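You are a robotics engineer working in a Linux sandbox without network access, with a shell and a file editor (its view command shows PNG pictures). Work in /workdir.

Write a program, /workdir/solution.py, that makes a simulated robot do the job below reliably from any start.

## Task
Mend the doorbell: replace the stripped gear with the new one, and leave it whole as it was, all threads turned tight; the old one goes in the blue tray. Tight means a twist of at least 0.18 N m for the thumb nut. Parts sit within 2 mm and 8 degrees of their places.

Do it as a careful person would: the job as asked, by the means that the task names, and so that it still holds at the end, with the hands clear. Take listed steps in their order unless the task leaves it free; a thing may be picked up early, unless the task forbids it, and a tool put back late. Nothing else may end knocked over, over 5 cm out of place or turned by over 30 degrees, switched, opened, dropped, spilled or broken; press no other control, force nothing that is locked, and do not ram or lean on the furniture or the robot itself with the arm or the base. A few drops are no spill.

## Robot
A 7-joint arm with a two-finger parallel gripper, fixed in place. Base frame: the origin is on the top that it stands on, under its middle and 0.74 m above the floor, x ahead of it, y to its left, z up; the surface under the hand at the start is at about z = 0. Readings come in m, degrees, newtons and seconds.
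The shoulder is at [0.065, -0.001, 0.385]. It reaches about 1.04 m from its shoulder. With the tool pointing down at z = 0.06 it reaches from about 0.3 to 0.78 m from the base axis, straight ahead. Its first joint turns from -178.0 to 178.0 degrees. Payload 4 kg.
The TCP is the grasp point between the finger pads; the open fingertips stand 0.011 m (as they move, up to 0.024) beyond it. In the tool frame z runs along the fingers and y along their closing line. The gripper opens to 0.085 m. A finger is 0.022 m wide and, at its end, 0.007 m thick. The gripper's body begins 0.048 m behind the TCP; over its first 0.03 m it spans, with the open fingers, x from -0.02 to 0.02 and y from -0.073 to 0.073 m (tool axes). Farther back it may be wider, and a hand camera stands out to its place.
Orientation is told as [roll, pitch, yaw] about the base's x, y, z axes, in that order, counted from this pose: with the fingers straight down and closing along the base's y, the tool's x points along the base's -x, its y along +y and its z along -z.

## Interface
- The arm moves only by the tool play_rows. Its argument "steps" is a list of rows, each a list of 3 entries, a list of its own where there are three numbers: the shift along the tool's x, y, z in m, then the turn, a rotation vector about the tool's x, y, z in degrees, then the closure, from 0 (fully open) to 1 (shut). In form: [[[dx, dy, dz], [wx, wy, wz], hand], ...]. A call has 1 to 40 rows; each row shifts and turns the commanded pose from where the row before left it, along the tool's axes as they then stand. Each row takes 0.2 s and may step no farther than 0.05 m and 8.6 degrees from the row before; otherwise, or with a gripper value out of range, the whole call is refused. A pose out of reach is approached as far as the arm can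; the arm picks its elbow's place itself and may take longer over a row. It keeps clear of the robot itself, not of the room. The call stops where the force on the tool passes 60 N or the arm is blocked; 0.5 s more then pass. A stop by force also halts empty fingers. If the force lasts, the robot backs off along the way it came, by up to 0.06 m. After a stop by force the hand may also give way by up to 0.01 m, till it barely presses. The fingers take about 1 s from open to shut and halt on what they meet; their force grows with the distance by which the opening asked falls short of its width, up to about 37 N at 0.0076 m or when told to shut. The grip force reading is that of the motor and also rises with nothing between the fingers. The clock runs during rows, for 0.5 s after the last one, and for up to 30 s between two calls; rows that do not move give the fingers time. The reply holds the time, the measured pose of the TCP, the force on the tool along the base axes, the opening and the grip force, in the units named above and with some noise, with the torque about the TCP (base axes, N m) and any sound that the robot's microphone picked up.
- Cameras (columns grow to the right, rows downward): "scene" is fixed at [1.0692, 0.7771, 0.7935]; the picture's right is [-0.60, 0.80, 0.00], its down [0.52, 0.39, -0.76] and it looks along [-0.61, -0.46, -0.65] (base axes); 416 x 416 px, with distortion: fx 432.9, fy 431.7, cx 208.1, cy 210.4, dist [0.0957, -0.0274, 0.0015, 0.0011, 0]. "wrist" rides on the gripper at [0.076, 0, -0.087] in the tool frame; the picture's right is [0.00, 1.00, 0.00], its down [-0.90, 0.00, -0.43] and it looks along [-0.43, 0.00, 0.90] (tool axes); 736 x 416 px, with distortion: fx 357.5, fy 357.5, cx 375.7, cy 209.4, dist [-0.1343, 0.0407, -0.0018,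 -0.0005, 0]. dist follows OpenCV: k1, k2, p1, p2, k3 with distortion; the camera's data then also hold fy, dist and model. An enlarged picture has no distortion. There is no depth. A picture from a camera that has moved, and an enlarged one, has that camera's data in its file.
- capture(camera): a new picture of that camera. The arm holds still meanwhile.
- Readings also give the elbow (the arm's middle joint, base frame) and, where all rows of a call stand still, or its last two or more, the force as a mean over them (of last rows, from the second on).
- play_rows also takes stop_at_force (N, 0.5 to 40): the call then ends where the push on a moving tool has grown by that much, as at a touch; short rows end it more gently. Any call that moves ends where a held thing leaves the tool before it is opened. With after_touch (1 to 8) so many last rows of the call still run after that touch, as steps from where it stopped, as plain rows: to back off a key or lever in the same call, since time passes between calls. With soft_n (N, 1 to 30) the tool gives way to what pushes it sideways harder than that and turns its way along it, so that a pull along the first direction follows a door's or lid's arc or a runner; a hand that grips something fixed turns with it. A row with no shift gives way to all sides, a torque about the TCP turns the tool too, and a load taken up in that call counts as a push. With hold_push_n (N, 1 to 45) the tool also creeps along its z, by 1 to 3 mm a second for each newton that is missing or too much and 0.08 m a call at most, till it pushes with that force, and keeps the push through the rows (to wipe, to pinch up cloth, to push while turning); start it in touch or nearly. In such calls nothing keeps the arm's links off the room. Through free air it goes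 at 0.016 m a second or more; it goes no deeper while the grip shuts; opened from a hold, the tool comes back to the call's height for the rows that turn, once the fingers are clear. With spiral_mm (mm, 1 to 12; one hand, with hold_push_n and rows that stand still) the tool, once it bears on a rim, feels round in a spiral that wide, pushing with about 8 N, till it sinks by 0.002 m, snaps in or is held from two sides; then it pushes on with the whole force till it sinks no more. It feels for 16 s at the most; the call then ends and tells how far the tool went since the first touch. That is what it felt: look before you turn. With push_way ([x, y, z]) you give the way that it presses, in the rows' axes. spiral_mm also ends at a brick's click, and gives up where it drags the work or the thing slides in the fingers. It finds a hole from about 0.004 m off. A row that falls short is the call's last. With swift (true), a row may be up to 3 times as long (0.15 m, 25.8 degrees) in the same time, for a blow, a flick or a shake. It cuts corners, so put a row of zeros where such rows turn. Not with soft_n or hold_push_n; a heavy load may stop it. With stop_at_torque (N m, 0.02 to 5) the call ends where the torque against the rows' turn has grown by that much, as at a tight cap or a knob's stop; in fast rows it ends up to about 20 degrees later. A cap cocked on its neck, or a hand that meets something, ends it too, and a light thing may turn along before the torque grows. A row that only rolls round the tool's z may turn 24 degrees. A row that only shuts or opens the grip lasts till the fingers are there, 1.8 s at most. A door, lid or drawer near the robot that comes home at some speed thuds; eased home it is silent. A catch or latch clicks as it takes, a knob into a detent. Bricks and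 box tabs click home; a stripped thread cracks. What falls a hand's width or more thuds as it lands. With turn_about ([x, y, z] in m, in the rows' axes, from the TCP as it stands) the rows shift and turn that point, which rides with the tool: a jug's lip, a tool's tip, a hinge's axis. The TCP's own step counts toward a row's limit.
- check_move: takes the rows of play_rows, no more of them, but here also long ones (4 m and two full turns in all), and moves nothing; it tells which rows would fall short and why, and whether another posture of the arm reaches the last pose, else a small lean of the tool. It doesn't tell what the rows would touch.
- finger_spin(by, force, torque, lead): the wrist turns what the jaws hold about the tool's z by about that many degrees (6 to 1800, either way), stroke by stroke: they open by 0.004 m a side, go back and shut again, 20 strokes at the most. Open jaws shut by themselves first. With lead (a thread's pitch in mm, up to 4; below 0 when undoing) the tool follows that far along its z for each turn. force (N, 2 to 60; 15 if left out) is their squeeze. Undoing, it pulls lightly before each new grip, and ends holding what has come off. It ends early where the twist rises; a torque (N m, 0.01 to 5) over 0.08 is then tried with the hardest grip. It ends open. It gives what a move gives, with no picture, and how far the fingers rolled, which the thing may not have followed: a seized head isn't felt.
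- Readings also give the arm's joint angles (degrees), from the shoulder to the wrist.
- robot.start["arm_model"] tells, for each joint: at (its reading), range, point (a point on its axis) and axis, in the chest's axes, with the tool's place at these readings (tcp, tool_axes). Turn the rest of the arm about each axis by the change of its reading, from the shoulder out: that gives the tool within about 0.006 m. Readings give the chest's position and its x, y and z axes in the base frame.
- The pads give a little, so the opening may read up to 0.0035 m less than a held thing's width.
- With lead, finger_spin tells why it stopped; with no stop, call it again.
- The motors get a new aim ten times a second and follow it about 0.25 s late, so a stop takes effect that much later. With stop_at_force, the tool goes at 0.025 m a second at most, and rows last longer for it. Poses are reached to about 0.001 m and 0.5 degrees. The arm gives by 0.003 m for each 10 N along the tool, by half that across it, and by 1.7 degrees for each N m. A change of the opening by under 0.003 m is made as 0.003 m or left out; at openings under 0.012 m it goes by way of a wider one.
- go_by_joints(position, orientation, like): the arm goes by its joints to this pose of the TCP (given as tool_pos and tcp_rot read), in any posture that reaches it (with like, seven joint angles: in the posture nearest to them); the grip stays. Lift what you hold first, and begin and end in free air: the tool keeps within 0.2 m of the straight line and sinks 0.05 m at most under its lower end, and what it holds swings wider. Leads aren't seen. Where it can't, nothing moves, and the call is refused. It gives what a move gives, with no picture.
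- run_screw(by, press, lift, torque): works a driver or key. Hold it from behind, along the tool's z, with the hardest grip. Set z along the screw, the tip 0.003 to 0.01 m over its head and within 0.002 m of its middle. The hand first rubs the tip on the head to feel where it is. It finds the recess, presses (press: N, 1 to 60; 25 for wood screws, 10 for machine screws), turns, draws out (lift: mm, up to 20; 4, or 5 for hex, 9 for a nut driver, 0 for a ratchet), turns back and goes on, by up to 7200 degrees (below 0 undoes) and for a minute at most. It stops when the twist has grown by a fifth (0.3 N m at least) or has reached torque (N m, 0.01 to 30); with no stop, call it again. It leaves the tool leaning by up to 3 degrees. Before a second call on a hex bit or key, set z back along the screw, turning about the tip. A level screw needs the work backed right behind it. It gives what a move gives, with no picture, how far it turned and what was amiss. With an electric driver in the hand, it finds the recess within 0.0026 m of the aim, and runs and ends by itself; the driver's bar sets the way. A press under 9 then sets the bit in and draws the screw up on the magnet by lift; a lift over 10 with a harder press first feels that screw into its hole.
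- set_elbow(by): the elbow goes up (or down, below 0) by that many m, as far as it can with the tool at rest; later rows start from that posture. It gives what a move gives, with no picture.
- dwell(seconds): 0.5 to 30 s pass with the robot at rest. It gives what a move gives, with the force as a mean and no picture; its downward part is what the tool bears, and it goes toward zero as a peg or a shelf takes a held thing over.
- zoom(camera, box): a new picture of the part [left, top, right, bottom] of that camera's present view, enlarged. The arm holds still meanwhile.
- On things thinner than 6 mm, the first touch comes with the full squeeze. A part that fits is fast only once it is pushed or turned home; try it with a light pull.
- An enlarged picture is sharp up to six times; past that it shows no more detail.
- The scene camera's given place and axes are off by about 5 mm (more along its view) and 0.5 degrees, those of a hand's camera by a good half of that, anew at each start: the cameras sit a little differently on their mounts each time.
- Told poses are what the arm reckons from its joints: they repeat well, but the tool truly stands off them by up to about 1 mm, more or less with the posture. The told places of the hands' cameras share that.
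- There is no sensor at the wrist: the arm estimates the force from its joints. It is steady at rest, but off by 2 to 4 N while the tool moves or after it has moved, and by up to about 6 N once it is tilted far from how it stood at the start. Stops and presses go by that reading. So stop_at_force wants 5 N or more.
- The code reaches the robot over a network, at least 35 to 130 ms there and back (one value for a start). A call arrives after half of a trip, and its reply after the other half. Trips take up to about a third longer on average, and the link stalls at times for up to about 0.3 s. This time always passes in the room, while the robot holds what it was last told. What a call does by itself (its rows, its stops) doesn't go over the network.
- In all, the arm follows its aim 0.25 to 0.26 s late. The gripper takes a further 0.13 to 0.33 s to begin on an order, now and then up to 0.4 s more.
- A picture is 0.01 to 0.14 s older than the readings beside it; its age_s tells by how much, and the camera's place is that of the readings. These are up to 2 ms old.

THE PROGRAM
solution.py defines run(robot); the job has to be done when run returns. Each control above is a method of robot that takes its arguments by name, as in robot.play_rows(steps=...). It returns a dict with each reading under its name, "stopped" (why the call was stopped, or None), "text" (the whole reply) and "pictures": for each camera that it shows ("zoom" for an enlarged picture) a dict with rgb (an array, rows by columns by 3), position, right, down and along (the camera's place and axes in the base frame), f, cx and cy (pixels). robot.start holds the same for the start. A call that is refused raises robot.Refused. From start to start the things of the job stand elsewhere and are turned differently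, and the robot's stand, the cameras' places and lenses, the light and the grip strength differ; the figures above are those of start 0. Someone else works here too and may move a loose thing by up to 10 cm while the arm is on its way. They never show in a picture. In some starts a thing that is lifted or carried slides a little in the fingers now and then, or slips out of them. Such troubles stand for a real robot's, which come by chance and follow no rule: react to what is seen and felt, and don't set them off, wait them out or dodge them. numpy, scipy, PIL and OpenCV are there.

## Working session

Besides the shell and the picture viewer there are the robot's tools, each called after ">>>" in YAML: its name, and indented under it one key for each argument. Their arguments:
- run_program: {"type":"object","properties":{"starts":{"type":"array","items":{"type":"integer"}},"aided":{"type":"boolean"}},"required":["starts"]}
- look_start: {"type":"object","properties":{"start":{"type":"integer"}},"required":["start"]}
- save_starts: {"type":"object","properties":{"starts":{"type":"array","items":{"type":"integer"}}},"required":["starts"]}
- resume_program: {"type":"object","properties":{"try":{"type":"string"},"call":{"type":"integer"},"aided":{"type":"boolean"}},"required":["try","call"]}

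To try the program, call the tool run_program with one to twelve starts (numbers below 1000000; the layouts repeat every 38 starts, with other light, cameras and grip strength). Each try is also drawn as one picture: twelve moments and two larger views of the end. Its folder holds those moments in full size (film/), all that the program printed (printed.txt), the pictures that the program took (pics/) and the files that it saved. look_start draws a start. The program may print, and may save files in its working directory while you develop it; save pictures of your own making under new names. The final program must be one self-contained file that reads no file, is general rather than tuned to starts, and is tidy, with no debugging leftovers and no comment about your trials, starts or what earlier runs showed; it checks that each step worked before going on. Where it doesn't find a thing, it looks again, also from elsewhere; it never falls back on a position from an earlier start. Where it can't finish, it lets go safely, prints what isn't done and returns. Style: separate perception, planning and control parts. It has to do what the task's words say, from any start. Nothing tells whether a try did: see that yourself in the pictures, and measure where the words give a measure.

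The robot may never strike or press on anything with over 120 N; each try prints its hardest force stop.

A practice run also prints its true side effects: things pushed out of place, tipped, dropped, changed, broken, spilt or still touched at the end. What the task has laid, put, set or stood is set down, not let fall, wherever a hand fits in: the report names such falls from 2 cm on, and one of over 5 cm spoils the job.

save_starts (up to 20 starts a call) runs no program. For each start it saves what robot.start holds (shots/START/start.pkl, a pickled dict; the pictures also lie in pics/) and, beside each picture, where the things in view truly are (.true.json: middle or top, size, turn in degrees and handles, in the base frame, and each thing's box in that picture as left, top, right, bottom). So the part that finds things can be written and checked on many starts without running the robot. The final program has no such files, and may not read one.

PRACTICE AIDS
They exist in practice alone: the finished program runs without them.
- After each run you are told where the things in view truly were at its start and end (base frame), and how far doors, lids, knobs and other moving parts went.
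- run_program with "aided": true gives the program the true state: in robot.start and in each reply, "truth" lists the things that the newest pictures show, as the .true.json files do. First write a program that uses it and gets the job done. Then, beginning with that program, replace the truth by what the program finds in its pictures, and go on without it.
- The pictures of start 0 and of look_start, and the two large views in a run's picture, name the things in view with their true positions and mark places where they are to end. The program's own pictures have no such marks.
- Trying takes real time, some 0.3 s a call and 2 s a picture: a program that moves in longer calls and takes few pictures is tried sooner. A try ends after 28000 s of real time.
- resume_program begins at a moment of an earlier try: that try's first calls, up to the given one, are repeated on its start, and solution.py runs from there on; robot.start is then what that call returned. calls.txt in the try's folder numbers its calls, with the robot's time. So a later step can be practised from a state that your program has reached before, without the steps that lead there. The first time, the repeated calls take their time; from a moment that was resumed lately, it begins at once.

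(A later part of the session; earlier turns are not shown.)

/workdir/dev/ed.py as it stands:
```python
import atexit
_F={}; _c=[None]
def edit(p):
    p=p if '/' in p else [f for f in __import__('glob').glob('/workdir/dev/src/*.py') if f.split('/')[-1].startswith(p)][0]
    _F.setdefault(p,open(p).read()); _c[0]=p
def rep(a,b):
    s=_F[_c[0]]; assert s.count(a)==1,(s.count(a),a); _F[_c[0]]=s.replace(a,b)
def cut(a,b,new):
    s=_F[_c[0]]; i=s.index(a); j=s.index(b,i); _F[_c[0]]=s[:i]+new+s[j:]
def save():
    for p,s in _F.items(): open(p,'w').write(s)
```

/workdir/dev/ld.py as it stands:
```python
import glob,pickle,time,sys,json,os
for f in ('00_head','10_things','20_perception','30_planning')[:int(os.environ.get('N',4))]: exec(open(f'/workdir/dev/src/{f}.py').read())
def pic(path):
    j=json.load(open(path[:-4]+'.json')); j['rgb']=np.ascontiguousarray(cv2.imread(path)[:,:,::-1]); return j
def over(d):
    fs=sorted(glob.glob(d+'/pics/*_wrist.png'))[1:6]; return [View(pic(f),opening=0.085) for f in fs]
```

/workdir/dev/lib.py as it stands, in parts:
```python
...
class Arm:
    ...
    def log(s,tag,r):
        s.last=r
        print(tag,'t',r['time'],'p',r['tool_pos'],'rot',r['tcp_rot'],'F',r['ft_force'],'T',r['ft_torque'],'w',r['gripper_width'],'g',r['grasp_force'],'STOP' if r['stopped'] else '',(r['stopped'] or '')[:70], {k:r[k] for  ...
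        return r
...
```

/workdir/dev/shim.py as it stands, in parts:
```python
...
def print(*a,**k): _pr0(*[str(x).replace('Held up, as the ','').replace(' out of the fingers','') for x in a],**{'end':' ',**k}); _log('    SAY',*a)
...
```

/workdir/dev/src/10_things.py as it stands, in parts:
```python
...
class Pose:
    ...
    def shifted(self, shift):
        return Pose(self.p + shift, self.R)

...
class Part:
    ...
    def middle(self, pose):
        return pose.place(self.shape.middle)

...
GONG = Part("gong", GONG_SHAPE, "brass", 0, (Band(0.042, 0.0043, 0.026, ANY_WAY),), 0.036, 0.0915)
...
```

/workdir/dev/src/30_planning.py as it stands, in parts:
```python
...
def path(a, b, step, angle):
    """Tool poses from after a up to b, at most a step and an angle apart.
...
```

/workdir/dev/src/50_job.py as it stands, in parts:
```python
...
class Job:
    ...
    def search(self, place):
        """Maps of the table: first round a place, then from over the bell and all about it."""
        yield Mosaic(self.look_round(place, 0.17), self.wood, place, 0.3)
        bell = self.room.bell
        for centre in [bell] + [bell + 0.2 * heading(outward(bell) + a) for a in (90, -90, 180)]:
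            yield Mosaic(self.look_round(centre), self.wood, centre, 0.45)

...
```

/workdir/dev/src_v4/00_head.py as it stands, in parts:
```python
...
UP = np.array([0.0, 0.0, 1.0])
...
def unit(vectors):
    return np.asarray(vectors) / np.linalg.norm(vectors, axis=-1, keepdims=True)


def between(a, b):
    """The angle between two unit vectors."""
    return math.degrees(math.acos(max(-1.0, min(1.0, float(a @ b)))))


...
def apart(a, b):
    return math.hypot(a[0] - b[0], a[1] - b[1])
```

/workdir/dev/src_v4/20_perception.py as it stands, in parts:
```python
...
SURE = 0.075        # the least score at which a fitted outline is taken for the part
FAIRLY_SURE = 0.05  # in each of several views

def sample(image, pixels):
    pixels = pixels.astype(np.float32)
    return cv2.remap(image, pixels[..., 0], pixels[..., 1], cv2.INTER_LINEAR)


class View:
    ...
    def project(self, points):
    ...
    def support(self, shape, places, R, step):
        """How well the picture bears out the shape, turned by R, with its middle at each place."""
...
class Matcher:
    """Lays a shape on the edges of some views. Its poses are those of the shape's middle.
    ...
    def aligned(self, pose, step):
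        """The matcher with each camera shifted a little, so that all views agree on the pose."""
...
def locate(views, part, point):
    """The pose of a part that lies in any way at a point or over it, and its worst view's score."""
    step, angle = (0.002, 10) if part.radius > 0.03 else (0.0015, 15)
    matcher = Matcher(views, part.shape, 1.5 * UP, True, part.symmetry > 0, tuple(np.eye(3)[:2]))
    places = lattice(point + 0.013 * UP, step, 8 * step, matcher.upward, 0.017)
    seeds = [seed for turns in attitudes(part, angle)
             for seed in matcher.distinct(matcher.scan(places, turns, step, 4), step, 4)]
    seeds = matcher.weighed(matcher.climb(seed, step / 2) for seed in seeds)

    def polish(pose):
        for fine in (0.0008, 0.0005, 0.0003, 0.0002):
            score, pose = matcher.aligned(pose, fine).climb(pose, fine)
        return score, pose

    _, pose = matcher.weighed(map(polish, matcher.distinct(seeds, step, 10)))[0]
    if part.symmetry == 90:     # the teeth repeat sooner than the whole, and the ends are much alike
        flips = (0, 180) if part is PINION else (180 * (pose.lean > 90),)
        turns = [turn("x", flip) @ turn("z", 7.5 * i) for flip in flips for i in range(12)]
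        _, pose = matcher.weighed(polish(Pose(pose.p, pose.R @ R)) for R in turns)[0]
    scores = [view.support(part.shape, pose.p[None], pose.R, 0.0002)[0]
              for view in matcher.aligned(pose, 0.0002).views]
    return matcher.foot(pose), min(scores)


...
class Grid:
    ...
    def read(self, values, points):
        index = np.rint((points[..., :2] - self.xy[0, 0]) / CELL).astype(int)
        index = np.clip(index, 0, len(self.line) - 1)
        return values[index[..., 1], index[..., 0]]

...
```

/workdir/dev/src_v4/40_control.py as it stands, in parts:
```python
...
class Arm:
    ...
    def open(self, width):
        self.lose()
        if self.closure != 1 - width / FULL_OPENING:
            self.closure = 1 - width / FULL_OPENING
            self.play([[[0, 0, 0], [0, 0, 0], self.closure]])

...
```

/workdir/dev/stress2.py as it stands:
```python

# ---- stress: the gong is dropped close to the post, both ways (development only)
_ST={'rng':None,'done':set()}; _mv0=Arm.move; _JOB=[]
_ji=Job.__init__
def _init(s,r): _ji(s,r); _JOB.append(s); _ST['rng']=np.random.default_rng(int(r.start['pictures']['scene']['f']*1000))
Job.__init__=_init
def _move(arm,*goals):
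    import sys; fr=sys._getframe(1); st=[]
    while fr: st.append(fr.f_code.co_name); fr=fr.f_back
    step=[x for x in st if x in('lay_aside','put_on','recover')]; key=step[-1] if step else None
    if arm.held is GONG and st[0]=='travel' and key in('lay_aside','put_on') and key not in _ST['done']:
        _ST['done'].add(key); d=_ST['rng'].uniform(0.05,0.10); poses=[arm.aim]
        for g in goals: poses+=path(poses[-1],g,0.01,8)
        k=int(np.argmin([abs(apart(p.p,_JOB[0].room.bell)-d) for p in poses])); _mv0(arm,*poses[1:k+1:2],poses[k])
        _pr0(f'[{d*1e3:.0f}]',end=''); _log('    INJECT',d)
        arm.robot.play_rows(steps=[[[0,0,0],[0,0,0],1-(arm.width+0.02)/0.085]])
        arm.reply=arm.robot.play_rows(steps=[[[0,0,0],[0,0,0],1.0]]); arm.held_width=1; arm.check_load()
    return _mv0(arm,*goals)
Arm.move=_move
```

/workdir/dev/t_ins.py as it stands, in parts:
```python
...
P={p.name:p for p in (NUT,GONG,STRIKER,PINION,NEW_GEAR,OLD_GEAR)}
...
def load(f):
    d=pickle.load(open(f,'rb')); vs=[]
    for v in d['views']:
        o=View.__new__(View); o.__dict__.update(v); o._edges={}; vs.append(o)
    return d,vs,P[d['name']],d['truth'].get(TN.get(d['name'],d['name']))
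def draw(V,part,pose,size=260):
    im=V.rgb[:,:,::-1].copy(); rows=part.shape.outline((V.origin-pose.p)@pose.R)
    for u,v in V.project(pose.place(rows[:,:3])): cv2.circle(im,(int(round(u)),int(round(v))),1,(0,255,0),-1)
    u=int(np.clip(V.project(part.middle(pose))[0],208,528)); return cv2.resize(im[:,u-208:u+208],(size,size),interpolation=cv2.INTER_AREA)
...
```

```bash
cd /workdir && ls runs/039_start172/loc_* | head -30; sed -n 603,650p runs/039_start172/log.txt | grep -vE "look_round|capture" | cut -c1-170; cat dev/t_ins.py | head -40; cat dev/mont.py
```

```text
runs/039_start172/loc_034.pkl
runs/039_start172/loc_125.pkl
runs/039_start172/loc_245.pkl
runs/039_start172/loc_307.pkl
runs/039_start172/loc_355.pkl
runs/039_start172/loc_418.pkl
runs/039_start172/loc_424.pkl
runs/039_start172/loc_430.pkl
runs/039_start172/loc_457.pkl
runs/039_start172/loc_463.pkl
runs/039_start172/loc_469.pkl
runs/039_start172/loc_485.pkl
runs/039_start172/loc_491.pkl
runs/039_start172/loc_497.pkl
runs/039_start172/loc_503.pkl
runs/039_start172/loc_519.pkl
runs/039_start172/loc_525.pkl
runs/039_start172/loc_531.pkl
runs/039_start172/loc_537.pkl
runs/039_start172/loc_555.pkl
runs/039_start172/loc_561.pkl
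runs/039_start172/loc_567.pkl
runs/039_start172/loc_573.pkl
runs/039_start172/loc_589.pkl
runs/039_start172/loc_595.pkl
runs/039_start172/loc_601.pkl
runs/039_start172/loc_607.pkl
400 persist/recover/let_go/open steps=1 t 723.3 [0.3084, -0.6273, 0.1303] [0.1, 0.0, 107.0] F [-0.4, 1.3, 1.9] Tz 0.03 w 0.03 j3 15 j7 2  
401 persist/recover/feel steps=8 stop_at_forc=20 t 725.5 [0.3089, -0.6277, 0.1603] [0.1, 0.1, 107.0] F [0.4, 0.2, 1.5] Tz -0.13 w 0.03 j3 16 j7 2  
403 stances/travel/_move/move steps=19 t 731.5 [0.3074, -0.6276, 0.1689] [-0.1, 0.1, -32.5] F [0.1, 0.0, 4.8] Tz -0.02 w 0.0852 j3 40 j7 -129  
405 stances/travel/_move/move steps=10 t 734.2 [0.3065, -0.6283, 0.1697] [0.1, 0.1, 39.5] F [0.7, 1.4, 5.7] Tz -0.08 w 0.0852 j3 27 j7 -61  
407 stances/travel/_move/move steps=10 t 736.9 [0.3071, -0.6278, 0.1692] [0.0, 0.1, 111.7] F [-0.6, -0.6, 4.8] Tz -0.02 w 0.0852 j3 13 j7 6  
409 stances/travel/_move/move steps=10 t 739.6 [0.3064, -0.6281, 0.1693] [0.0, -0.1, -176.4] F [0.3, -0.4, 1.2] Tz -0.12 w 0.0852 j3 1 j7 73  
411 stances/travel/_move/move steps=10 t 742.3 [0.3064, -0.6279, 0.1695] [0.2, -0.1, -104.4] F [0.7, 1.2, 2.2] Tz -0.05 w 0.0852 j3 -13 j7 139  
413 stances/travel/_move/move steps=4 t 744.2 [0.3068, -0.6382, 0.1502] [0.1, 0.1, -129.0] F [-0.1, 2.4, 2.8] Tz -0.07 w 0.0852 j3 -8 j7 117  
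414 zoom find/guesses/inspect/close
415 stances/travel/_move/move steps=16 t 748.0 [0.3066, -0.6381, 0.1494] [-0.3, -0.1, 110.8] F [0.0, -1.5, 2.9] Tz -0.03 w 0.0852 j3 13 j7 5  
416 zoom find/guesses/inspect/close
417 stances/travel/_move/move steps=16 t 752.0 [0.307, -0.6379, 0.1496] [0.1, 0.0, -8.8] F [-1.5, 1.7, 1.9] Tz -0.02 w 0.0852 j3 33 j7 -107  
418 zoom find/guesses/inspect/close
    LOC nut [ 0.331  -0.7022  0.0127] yaw 24.2 lean 91.8 score 0.024 from [ 0.328 -0.694  0.012] cpu 8.2 ERR [-0.9 -0.8 -0.7] yaw 4.2 truetilt 90
419 stances/travel/_move/move steps=8 t 763.0 [0.1304, -0.404, 0.1797] [-0.2, 0.2, -20.1] F [-1.8, 1.5, 2.8] Tz -0.07 w 0.0852 j3 39 j7 -88  
420 zoom find/guesses/inspect/close
421 stances/travel/_move/move steps=16 t 767.6 [0.1298, -0.4029, 0.1794] [0.2, -0.2, 99.9] F [0.5, 1.3, 2.1] Tz 0.02 w 0.0852 j3 5 j7 4  
422 zoom find/guesses/inspect/close
423 stances/travel/_move/move steps=16 t 771.5 [0.13, -0.4032, 0.1798] [0.2, 0.0, -140.0] F [-0.9, 2.2, 3.2] Tz -0.03 w 0.0852 j3 -28 j7 96  
424 zoom find/guesses/inspect/close
    LOC nut [ 0.1277 -0.4133  0.0374] yaw 134.3 lean 101.1 score 0.004 from [ 0.13  -0.403  0.012] cpu 8.1 ERR [-187.3  274.6   22. ] yaw -5.7 truetilt 90
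425 stances/travel/_move/move steps=9 t 782.8 [0.4192, -0.582, 0.1513] [0.0, 0.3, -118.2] F [1.3, 4.1, 4.7] Tz 0.09 w 0.0852 j3 -29 j7 110  
426 zoom find/guesses/inspect/close
427 stances/travel/_move/move steps=16 t 787.4 [0.4196, -0.5816, 0.1499] [-0.2, -0.1, 121.7] F [-0.4, 0.4, 1.7] Tz -0.12 w 0.0852 j3 -9 j7 -3  
428 zoom find/guesses/inspect/close
429 stances/travel/_move/move steps=16 t 791.3 [0.4203, -0.5811, 0.1503] [-0.2, 0.2, 1.9] F [-1.5, 1.4, 3.8] Tz -0.12 w 0.0852 j3 13 j7 -115  
430 zoom find/guesses/inspect/close
    LOC nut [ 0.5021 -0.7278  0.0113] yaw -15.4 lean 30.0 score 0.055 from [ 0.514 -0.733  0.012] cpu 5.7 ERR [175.1 -31.6   9.1] yaw -5.4 truetilt 90
    GRASP thumb nut lean 30 w 0.025 grip 45 plain False tilt 27 rest [10.  0.] wt 87 cpu 0.3
431 find/travel/_move/move steps=31 t 804.0 [0.489, -0.6868, 0.0954] [26.3, -4.2, -151.1] F [0.1, -0.8, 3.0] Tz -0.18 w 0.0852 j3 -17 j7 67  
432 <genexpr>/pick_up/find/open steps=1 t 805.7 [0.4889, -0.6874, 0.0959] [26.4, -4.2, -151.1] F [0.1, -1.2, 3.4] Tz -0.15 w 0.0391 j3 -17 j7 67  
433 zoom pick_up/find/sight/close
    FIT nut [ 5.002e-01 -7.300e-01  4.000e-04] yaw -11.0 lean 30.0 score 0.087 d [ -1.9  -2.2 -10.8] cpu 0.2 ERR [173.2 -33.8  -1.8] yaw -1.0 truetilt 90
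434 pick/settle/_move/move steps=1 t 806.8 [0.4862, -0.6878, 0.0946] [25.3, -6.7, -147.0] F [1.1, 0.2, 2.1] Tz 0.02 w 0.0391 j3 -18 j7 72  
435 <genexpr>/pick_up/pick/feel steps=19 stop_at_forc=8 t 811.3 [0.4973, -0.7187, 0.0287] [25.4, -6.6, -146.9] F [-0.3, 1.3, 2.1] Tz -0.18 w 0.0391 j3 -19 j7 78  
436 <genexpr>/pick_up/pick/shut steps=1 t 812.6 [0.4972, -0.7187, 0.0284] [25.4, -6.6, -146.9] F [-0.3, 1.3, 2.2] Tz -0.18 w 0.0 j3 -19 j7 78  
437 <genexpr>/pick_up/pick/open steps=1 t 814.0 [0.4972, -0.7187, 0.0284] [25.4, -6.6, -146.9] F [-0.3, 1.3, 2.2] Tz -0.18 w 0.0389 j3 -19 j7 78  
438 pick_up/rise/_move/move steps=2 t 815.2 [0.4875, -0.6926, 0.0857] [25.5, -6.6, -147.0] F [1.1, 0.7, 2.1] Tz -0.17 w 0.0389 j3 -18 j7 73  
    GRASP thumb nut lean 30 w 0.025 grip 285 plain False tilt 40 rest [10.  0.] wt -29 cpu 0.3
439 find/travel/_move/move steps=25 t 821.3 [0.4998, -0.6765, 0.0778] [1.6, 39.9, 92.9] F [-1.6, -0.7, 2.2] Tz -0.07 w 0.0389 j3 24 j7 -61  
440 zoom pick_up/find/sight/close
    FIT nut [ 0.4955 -0.7368  0.004 ] yaw -14.5 lean 30.0 score 0.021 d [-4.7 -6.7  0. ] cpu 0.1 ERR [168.5 -40.5   1.8] yaw -4.5 truetilt 90
import sys; sys.path.insert(0,'dev')
from ld import *
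from multiprocessing import Pool
cv2.setNumThreads(1)
P={p.name:p for p in (NUT,GONG,STRIKER,PINION,NEW_GEAR,OLD_GEAR)}
TN={'striker':'red striker','gong':'brass gong','pinion':'steel pinion'}
def load(f):
    d=pickle.load(open(f,'rb')); vs=[]
    for v in d['views']:
        o=View.__new__(View); o.__dict__.update(v); o._edges={}; vs.append(o)
    return d,vs,P[d['name']],d['truth'].get(TN.get(d['name'],d['name']))
def draw(V,part,pose,size=260):
    im=V.rgb[:,:,::-1].copy(); rows=part.shape.outline((V.origin-pose.p)@pose.R)
    for u,v in V.project(pose.place(rows[:,:3])): cv2.circle(im,(int(round(u)),int(round(v))),1,(0,255,0),-1)
    u=int(np.clip(V.project(part.middle(pose))[0],208,528)); return cv2.resize(im[:,u-208:u+208],(size,size),interpolation=cv2.INTER_AREA)
def one(f):
    d,vs,part,t=load(f); point=d['middle']-0.022*UP
    vs=[v for v in vs if v.shows(point)]
    if not vs: return None
    t0=time.process_time(); pose,score=locate(vs,part,point); mid=part.middle(pose)
    m=Matcher(vs,part.shape,UP,True,True,()).aligned(Pose(mid,pose.R),0.0002)
    per=sorted(float(v.support(part.shape,mid[None],pose.R,0.0002)[0]) for v in m.views)
    return dict(per=per,f=f,name=part.name,p=pose.p,R=pose.R,score=score,t=t,point=point,cpu=time.process_time()-t0)
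if __name__=='__main__':
    fs=sorted(glob.glob(sys.argv[1]+'/loc_*.pkl'))
    if len(sys.argv)>2: fs=[f for f in fs if (lambda d,vs,p,t: sys.argv[2] in p.name and apart(t['centre'],d['middle'])<0.03)(*load(f))]
    rs=Pool(2).map(one,fs,1); pickle.dump([r for r in rs if r],open('/tmp/ins.pkl','wb'))
import sys,cv2,numpy as np
out,cols,scale=sys.argv[1],int(sys.argv[2]),float(sys.argv[3])
ims=[cv2.imread(f) for f in sys.argv[4:]]
ims=[cv2.resize(i,None,fx=scale,fy=scale,interpolation=cv2.INTER_CUBIC if scale>1 else cv2.INTER_AREA) for i in ims]
h=max(i.shape[0] for i in ims);w=max(i.shape[1] for i in ims)
o=[]
for i,f in zip(ims,sys.argv[4:]):
    c=np.zeros((h,w,3),np.uint8);c[:i.shape[0],:i.shape[1]]=i
    cv2.putText(c,'/'.join(f.split('/')[-3::2]),(3,12),0,0.4,(0,255,255),1);o.append(c)
while len(o)%cols:o.append(np.zeros((h,w,3),np.uint8))
cv2.imwrite(out,np.vstack([np.hstack(o[k:k+cols]) for k in range(0,len(o),cols)]))
```

```bash
cd /workdir && cat > /tmp/q.py <<'EOF'
import sys; sys.path.insert(0,'dev')
from t_ins import *
rows=[]
for n in (418,457,430):
    d,vs,part,t=load(f'runs/039_start172/loc_{n}.pkl'); point=d['middle']-0.022*UP
    pose,score=locate(vs,part,point); mid=part.middle(pose)
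    m=Matcher(vs,part.shape,UP,True,True,()).aligned(Pose(mid,pose.R),0.0002)
    print(n,[round(float(v.support(part.shape,mid[None],pose.R,0.0002)[0]),3) for v in m.views])
    rows.append(np.hstack([draw(v,part,pose,400) for v in m.views]))
cv2.imwrite('dev/a.png',np.vstack(rows))
EOF
python /tmp/q.py
```

```text
418 [0.084, 0.024, 0.076]
457 [0.079, 0.021, 0.07]
430 [0.055, 0.069]Traceback (most recent call last):
  File "/tmp/q.py", line 10, in <module>
    cv2.imwrite('dev/a.png',np.vstack(rows))
                            ~~~~~~~~~^^^^^^
    return _nx.concatenate(arrs, 0, dtype=dtype, casting=casting)
           ~~~~~~~~~~~~~~~^^^^^^^^^^^^^^^^^^^^^^^^^^^^^^^^^^^^^^^
ValueError: all the input array dimensions except for the concatenation axis must match exactly, but along dimension 1, the array at index 0 has size 1200 and the array at index 2 has size 800
```

View /workdir/dev/a.png

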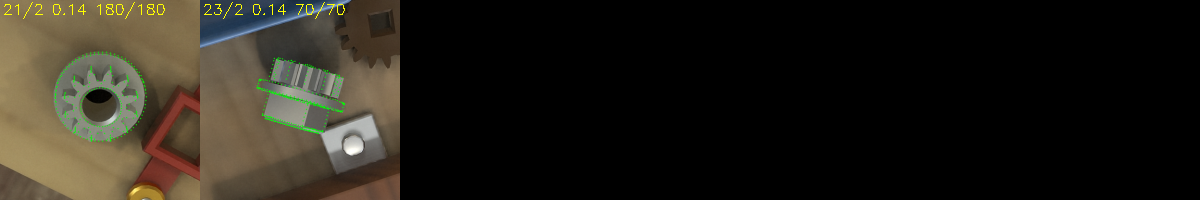

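```bash
cd /workdir && sed -i 's/for v in m.views\]))$/for v in (m.views*2)[:3]]))/' /tmp/q.py && python /tmp/q.py
```

```text
418 [0.084, 0.024, 0.076]
457 [0.079, 0.021, 0.07]
430 [0.055, 0.069]
```

View /workdir/dev/a.png

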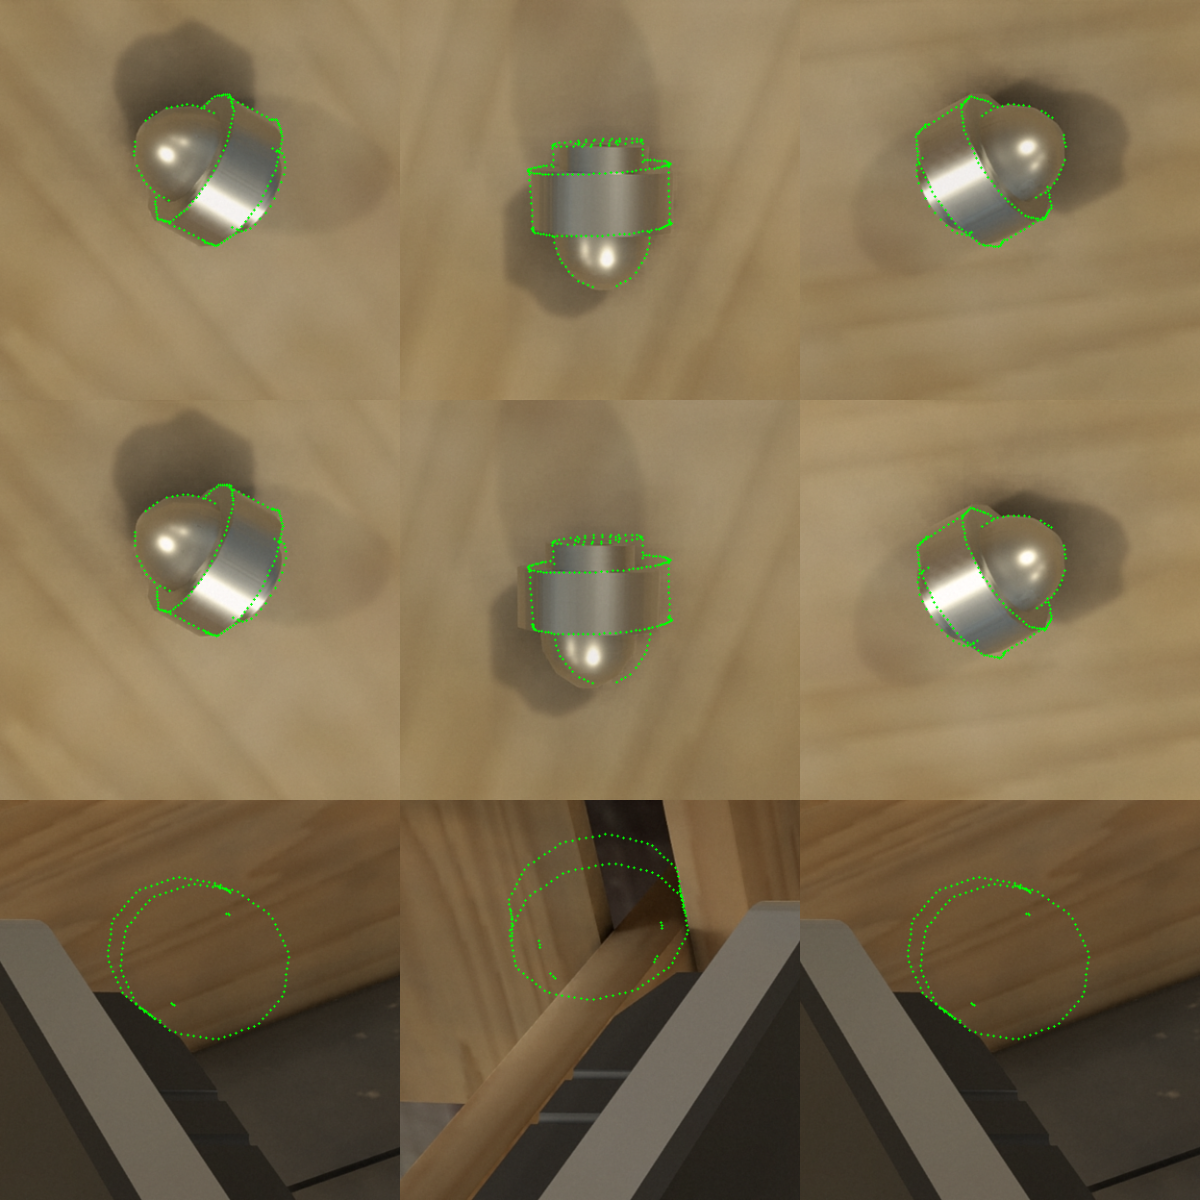

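```bash
cd /workdir && cat > /tmp/q.py <<'EOF'
import sys; sys.path.insert(0,'dev')
from t_ins import *
ims=[]
for n in (418,457,485):
    d,vs,part,t=load(f'runs/039_start172/loc_{n}.pkl'); point=d['middle']-0.022*UP
    pose,score=locate(vs,part,point); pose=pose.shifted((0.0127-pose.p[2])*UP); mid=part.middle(pose)
    v=Matcher(vs,part.shape,UP,True,True,()).aligned(Pose(mid,pose.R),0.0002).views[1]
    ax=pose.R[:,2]; side=unit(np.cross(ax,v.origin-mid)); print(t['centre'],t['foot_top_z'],t.get('size'),pose.p,between(ax,unit(v.origin-mid)),np.linalg.norm(v.origin-mid))
    r,z=np.meshgrid(np.arange(-16,16,0.05)*1e-3,np.arange(28,-3,-0.05)*1e-3)
    im=sample(v.rgb,v.project(pose.p+r[...,None]*side+z[...,None]*ax))[:,:,::-1].copy()
    lab=cv2.cvtColor(im,cv2.COLOR_BGR2LAB).astype(np.float32); m=np.median(lab,(0,1)); lab=(lab-m)*[2.2,4,4]+[128,128,128]; im=cv2.cvtColor(np.clip(lab,0,255).astype(np.uint8),cv2.COLOR_LAB2BGR)
    for s in part.shape.solids:
        for sg in (1,-1):
            for a in s.profile: cv2.circle(im,(int((sg*a[0]*1e3+16)*20),int((28-a[1]*1e3)*20)),2,(0,0,255),-1)
    for k in range(-16,17,2): cv2.line(im,((k+16)*20,0),((k+16)*20,8),(0,255,0)); 
    for k in range(-2,28,2): cv2.line(im,(0,(28-k)*20),(8,(28-k)*20),(0,255,0))
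    ims.append(im)
cv2.imwrite('dev/a.png',np.hstack(ims))
EOF
python /tmp/q.py
```

```text
[0.327, -0.69, 0.013] [-0.002, 0.028] [0.026, 0.026, 0.024] [ 0.3310239  -0.70216973  0.0127    ] 96.89717490412731 0.22193027664949044
[0.327, -0.69, 0.013] [-0.002, 0.028] [0.026, 0.026, 0.024] [ 0.33101251 -0.70244261  0.0127    ] 98.03483580079708 0.22348947256230692
[0.327, -0.69, 0.013] [-0.002, 0.028] [0.026, 0.026, 0.024] [ 0.33010759 -0.70101123  0.0127    ] 95.37246982663139 0.22248515289027335
```

View /workdir/dev/a.png

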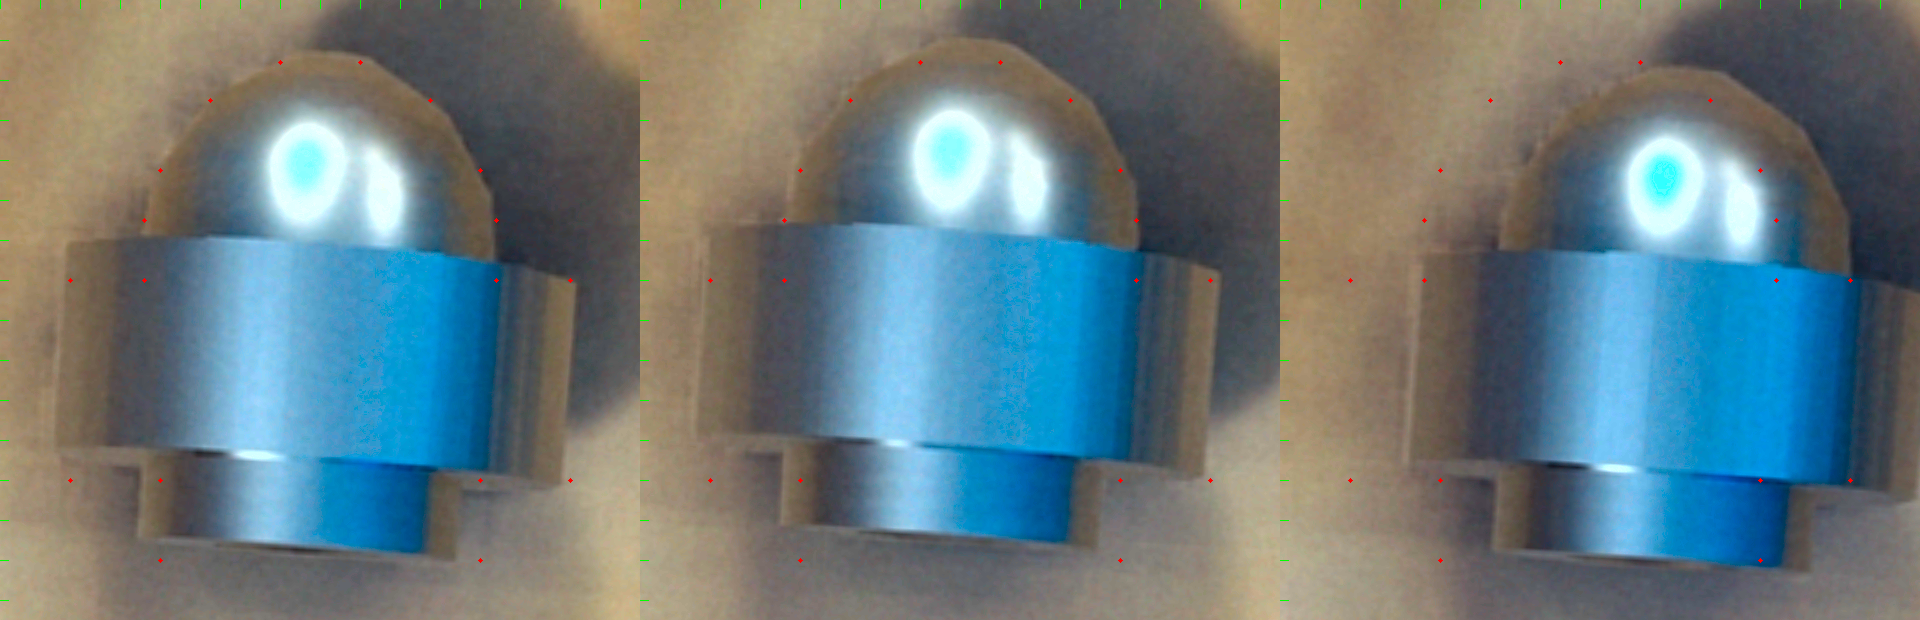

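```bash
cd /workdir && cat > /tmp/e.py <<'EOF'
exec(open('/workdir/dev/ed.py').read())
edit('20')
rep('tuple(np.eye(3)[:2]))','tuple(np.eye(3)))')
save()
EOF
cat > dev/t_ins3.py <<'EOF'
import sys; sys.path.insert(0,'dev')
from t_ins import *
def want(f):
    try: d,vs,p,t=load(f)
    except Exception: return False
    return t and apart(t['centre'],d['middle'])<0.03 and 20<t['tilt']<160 and abs(t['centre'][2]-d['middle'][2]+0.022)<0.05
if __name__=='__main__':
    fs=[f for f in sorted(glob.glob('runs/0*/loc_*.pkl')) if want(f)]
    for r in Pool(3).map(one,fs,1):
        if not r: continue
        part=P[r['name']]; pose=Pose(r['p'],r['R']); t=r['t']
        print(r['f'][5:-4],r['name'][-5:],np.round(r['per'],3),'lean',round(pose.lean),t['tilt'],'err',np.round((part.middle(pose)-t['centre'])*1e3,1),round(r['cpu']))
EOF
cat dev/ld.py; nproc; time OMP_NUM_THREADS=1 python dev/t_ins3.py > /tmp/before.txt; python /tmp/e.py; time OMP_NUM_THREADS=1 python dev/t_ins3.py > /tmp/after.txt; paste -d'\n' /tmp/before.txt /tmp/after.txt
```

```text
import glob,pickle,time,sys,json,os
for f in ('00_head','10_things','20_perception','30_planning')[:int(os.environ.get('N',4))]: exec(open(f'/workdir/dev/src/{f}.py').read())
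def pic(path):
    j=json.load(open(path[:-4]+'.json')); j['rgb']=np.ascontiguousarray(cv2.imread(path)[:,:,::-1]); return j
def over(d):
    fs=sorted(glob.glob(d+'/pics/*_wrist.png'))[1:6]; return [View(pic(f),opening=0.085) for f in fs]
2
025_start22/loc_140 gong [0.155 0.166 0.193] lean 21 21 err [-0.8  0.4  0.5] 9
025_start22/loc_140 gong [0.152 0.171 0.191] lean 21 21 err [-1.3  0.4  0.5] 10
025_start25/loc_174  gear [0.181 0.238 0.243] lean 56 56 err [-0.   1.2  0. ] 13
025_start25/loc_174  gear [0.183 0.241 0.256] lean 56 56 err [-0.   0.4 -0.4] 14
025_start25/loc_208  gear [0.214 0.237 0.267] lean 54 54 err [ 0.6  1.7 -1.2] 13
025_start25/loc_208  gear [0.229 0.23  0.262] lean 54 54 err [-0.4  1.9 -2. ] 14
025_start28/loc_293 inion [0.032 0.036 0.115] lean 93 90 err [ 15.1  -5.1 -18.6] 28
025_start28/loc_293 inion [0.029 0.03  0.121] lean 94 90 err [ 16.3  -3.6 -17.8] 31
025_start28/loc_315 inion [0.127 0.132 0.179] lean 90 90 err [1.3 0.8 0.4] 27
025_start28/loc_315 inion [0.127 0.146 0.175] lean 90 90 err [2.2 3.7 1.2] 31
025_start28/loc_371 inion [0.094 0.095 0.122] lean 90 90 err [0.2 0.6 0.4] 26
025_start28/loc_371 inion [0.143 0.145 0.149] lean 90 90 err [ 0.2  0.8 -0.8] 29
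025_start32/loc_226 inion [0.108 0.144 0.15 ] lean 28 27 err [ 0.7 -1.7  1.3] 26
025_start32/loc_226 inion [0.105 0.143 0.148] lean 28 27 err [ 1.1 -1.5  1.8] 29
025_start34/loc_105 b nut [0.146 0.164 0.175] lean 91 90 err [-0.1  0.3  0.1] 8
025_start34/loc_105 b nut [0.146 0.164 0.175] lean 91 90 err [-0.1  0.3  0.1] 10
027_start22/loc_459 b nut [0.162 0.195 0.195] lean 132 133 err [-1.2 -0.9  2.1] 8
027_start22/loc_459 b nut [0.159 0.19  0.192] lean 132 133 err [-1.1 -0.8  2.1] 10
027_start22/loc_498 b nut [0.1   0.107 0.121] lean 90 90 err [-0.8 -0.7  1.2] 9
027_start22/loc_498 b nut [0.1   0.107 0.121] lean 90 90 err [-0.8 -0.7  1.2] 9
027_start29/loc_174 inion [0.077 0.1   0.101] lean 67 67 err [ 1.  -1.4 -0.5] 27
027_start29/loc_174 inion [0.051 0.063 0.072] lean 75 67 err [ 0.4 -1.6  0.7] 30
027_start29/loc_208 inion [0.076 0.09  0.098] lean 67 67 err [ 0.1 -2.1 -1.6] 27
027_start29/loc_208 inion [0.074 0.096 0.111] lean 67 67 err [-0.7 -1.3 -0.2] 30
027_start29/loc_252 inion [0.099 0.104 0.108] lean 67 67 err [-0.4 -0.8  0.3] 27
027_start29/loc_252 inion [0.101 0.106 0.111] lean 67 67 err [-0.2 -0.6  0.6] 30
027_start29/loc_464 b nut [0.12  0.122 0.132] lean 132 133 err [ 0.1 -0.8 -0.2] 8
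027_start29/loc_464 b nut [0.119 0.12  0.131] lean 133 133 err [ 0.1 -0.8 -1. ] 9
037_start149/loc_301 b nut [0.131 0.139 0.168] lean 133 132 err [ 0.4 -0.2  0.9] 8
037_start149/loc_301 b nut [0.131 0.138 0.168] lean 133 132 err [ 0.2 -0.4  0.9] 9
038_start154/loc_133 b nut [0.122 0.134 0.136] lean 133 133 err [ 1.3  1.7 -0.2] 8
038_start154/loc_133 b nut [0.124 0.132 0.136] lean 133 133 err [ 0.5  0.5 -0.2] 9
038_start154/loc_181 b nut [0.105 0.113 0.174] lean 39 39 err [ 0.8 -0.1  1.4] 8
038_start154/loc_181 b nut [0.108 0.108 0.175] lean 39 39 err [ 1.5 -0.1  1.3] 9
038_start154/loc_247 gong [0.139 0.154 0.192] lean 36 36 err [ 0.3  0.8 -1. ] 9
038_start154/loc_247 gong [0.14  0.158 0.195] lean 36 36 err [ 0.3  0.7 -1. ] 10
038_start160/loc_121 gong [0.135 0.139 0.165] lean 24 24 err [-0.5  0.1 -0.5] 9
038_start160/loc_121 gong [0.133 0.138 0.168] lean 24 24 err [-0.5  0.  -0.3] 10
039_start171/loc_305 gong [0.139 0.147 0.183] lean 33 32 err [ 1.3 -1.5 -0.5] 9
039_start171/loc_305 gong [0.136 0.16  0.187] lean 32 32 err [ 1.  -1.5 -0.5] 10
039_start172/loc_418 b nut [0.024 0.076 0.084] lean 92 90 err [-0.9 -0.8 -0.7] 8
039_start172/loc_418 b nut [0.09  0.129 0.14 ] lean 90 90 err [-1.1 -0.1  0.1] 9
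039_start172/loc_457 b nut [0.021 0.07  0.079] lean 93 90 err [-1.  -1.1 -1.1] 9
039_start172/loc_457 b nut [0.079 0.126 0.128] lean 90 90 err [-1.5  0.2  1.2] 10
039_start172/loc_485 b nut [0.036 0.057 0.058] lean 90 90 err [-1.9  0.4  1.2] 8
039_start172/loc_485 b nut [0.09  0.124 0.147] lean 90 90 err [-1.2 -0.2 -0.4] 10
039_start172/loc_519 b nut [0.031 0.066 0.069] lean 92 90 err [-1.5 -0.3  0.1] 8
039_start172/loc_519 b nut [0.083 0.129 0.132] lean 90 90 err [-1.5  0.   0.5] 10
039_start172/loc_567 b nut [0.031 0.059 0.066] lean 90 90 err [-1.6  0.3  1.2] 8
039_start172/loc_567 b nut [0.08  0.132 0.133] lean 90 90 err [-1.6 -0.2  0.4] 9
039_start173/loc_339 gong [0.213 0.22  0.224] lean 21 21 err [-0.6  0.6  0. ] 8
039_start173/loc_339 gong [0.209 0.224 0.224] lean 21 21 err [-0.6  1.1  0. ] 10
real	3m10.878s
user	5m57.359s
sys	0m3.090s

real	3m34.261s
user	6m41.792s
sys	0m3.048s
```

```bash
cd /workdir; cat > /tmp/q.py <<'EOF'
import glob,re,numpy as np
T=[];F=[]
for f in sorted(glob.glob('runs/0[23]*_start*/log.txt')):
    if int(f[5:8])<27: continue
    for l in open(f):
        m=re.search(r'LOC (\w+) .* score (\S+) .*ERR \[(.*?)\]',l)
        if m:
            e=np.array(m[3].split(),float); (T if np.hypot(*e[:2])<8 else F).append((float(m[2]),m[1],f[5:-8]))
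print(len(T),sorted(T)[:22]); print(len(F),sorted(F)[-10:])
EOF
python /tmp/q.py
```

```text
197 [(0.0, 'gear', '031_start42'), (0.0, 'gear', '031_start42'), (0.0, 'gear', '031_start42'), (0.0, 'gear', '031_start42'), (0.0, 'gear', '031_start51'), (0.0, 'gear', '031_start51'), (0.0, 'gear', '031_start51'), (0.0, 'gear', '031_start51'), (0.0, 'gear', '031_start53'), (0.0, 'gear', '031_start53'), (0.0, 'gear', '031_start53'), (0.0, 'gear', '031_start53'), (0.021, 'nut', '039_start172'), (0.024, 'nut', '039_start172'), (0.031, 'nut', '039_start172'), (0.031, 'nut', '039_start172'), (0.036, 'nut', '039_start172'), (0.042, 'pinion', '027_start29'), (0.042, 'pinion', '027_start29'), (0.066, 'gear', '039_start178'), (0.067, 'gear', '039_start178'), (0.068, 'gear', '039_start178')]
100 [(0.028, 'gear', '031_start42'), (0.028, 'gear', '031_start51'), (0.03, 'gear', '031_start53'), (0.031, 'gear', '038_start166'), (0.031, 'gear', '039_start178'), (0.033, 'gear', '031_start53'), (0.033, 'gear', '038_start166'), (0.036, 'gear', '039_start178'), (0.05, 'gear', '031_start51'), (0.055, 'nut', '039_start172')]
```

```bash
cd /workdir && sed -i 's/^FAIRLY_SURE = 0.05 /FAIRLY_SURE = 0.06 /' dev/src/20_perception.py && ls runs/039_start174/loc_* | tail -11 | head -3; cat > /tmp/q.py <<'EOF'
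import sys; sys.path.insert(0,'dev')
from t_ins import *
f=[f for f in sorted(glob.glob('runs/039_start174/loc_*.pkl')) if load(f)[3]['tilt']>170 and load(f)[2] is GONG][0]
d,vs,part,t=load(f); print(f,t)
cv2.imwrite('dev/a.png',np.vstack([np.hstack([v.rgb[:,:,::-1] for v in vs[:2]]),np.hstack([vs[2].rgb[:,:,::-1],cv2.imread(f.replace('loc_','fit_').replace('pkl','jpg'))])]))
EOF
python /tmp/q.py
```

```text
runs/039_start174/loc_052.pkl
runs/039_start174/loc_158.pkl
runs/039_start174/loc_178.pkl
runs/039_start174/loc_409.pkl {'name': 'brass gong', 'centre': [0.676, -0.176, 0.023], 'size': [0.106, 0.106, 0.046], 'yaw': -108.0, 'tilt': 180, 'foot_top_z': [0.0, 0.046]}
```

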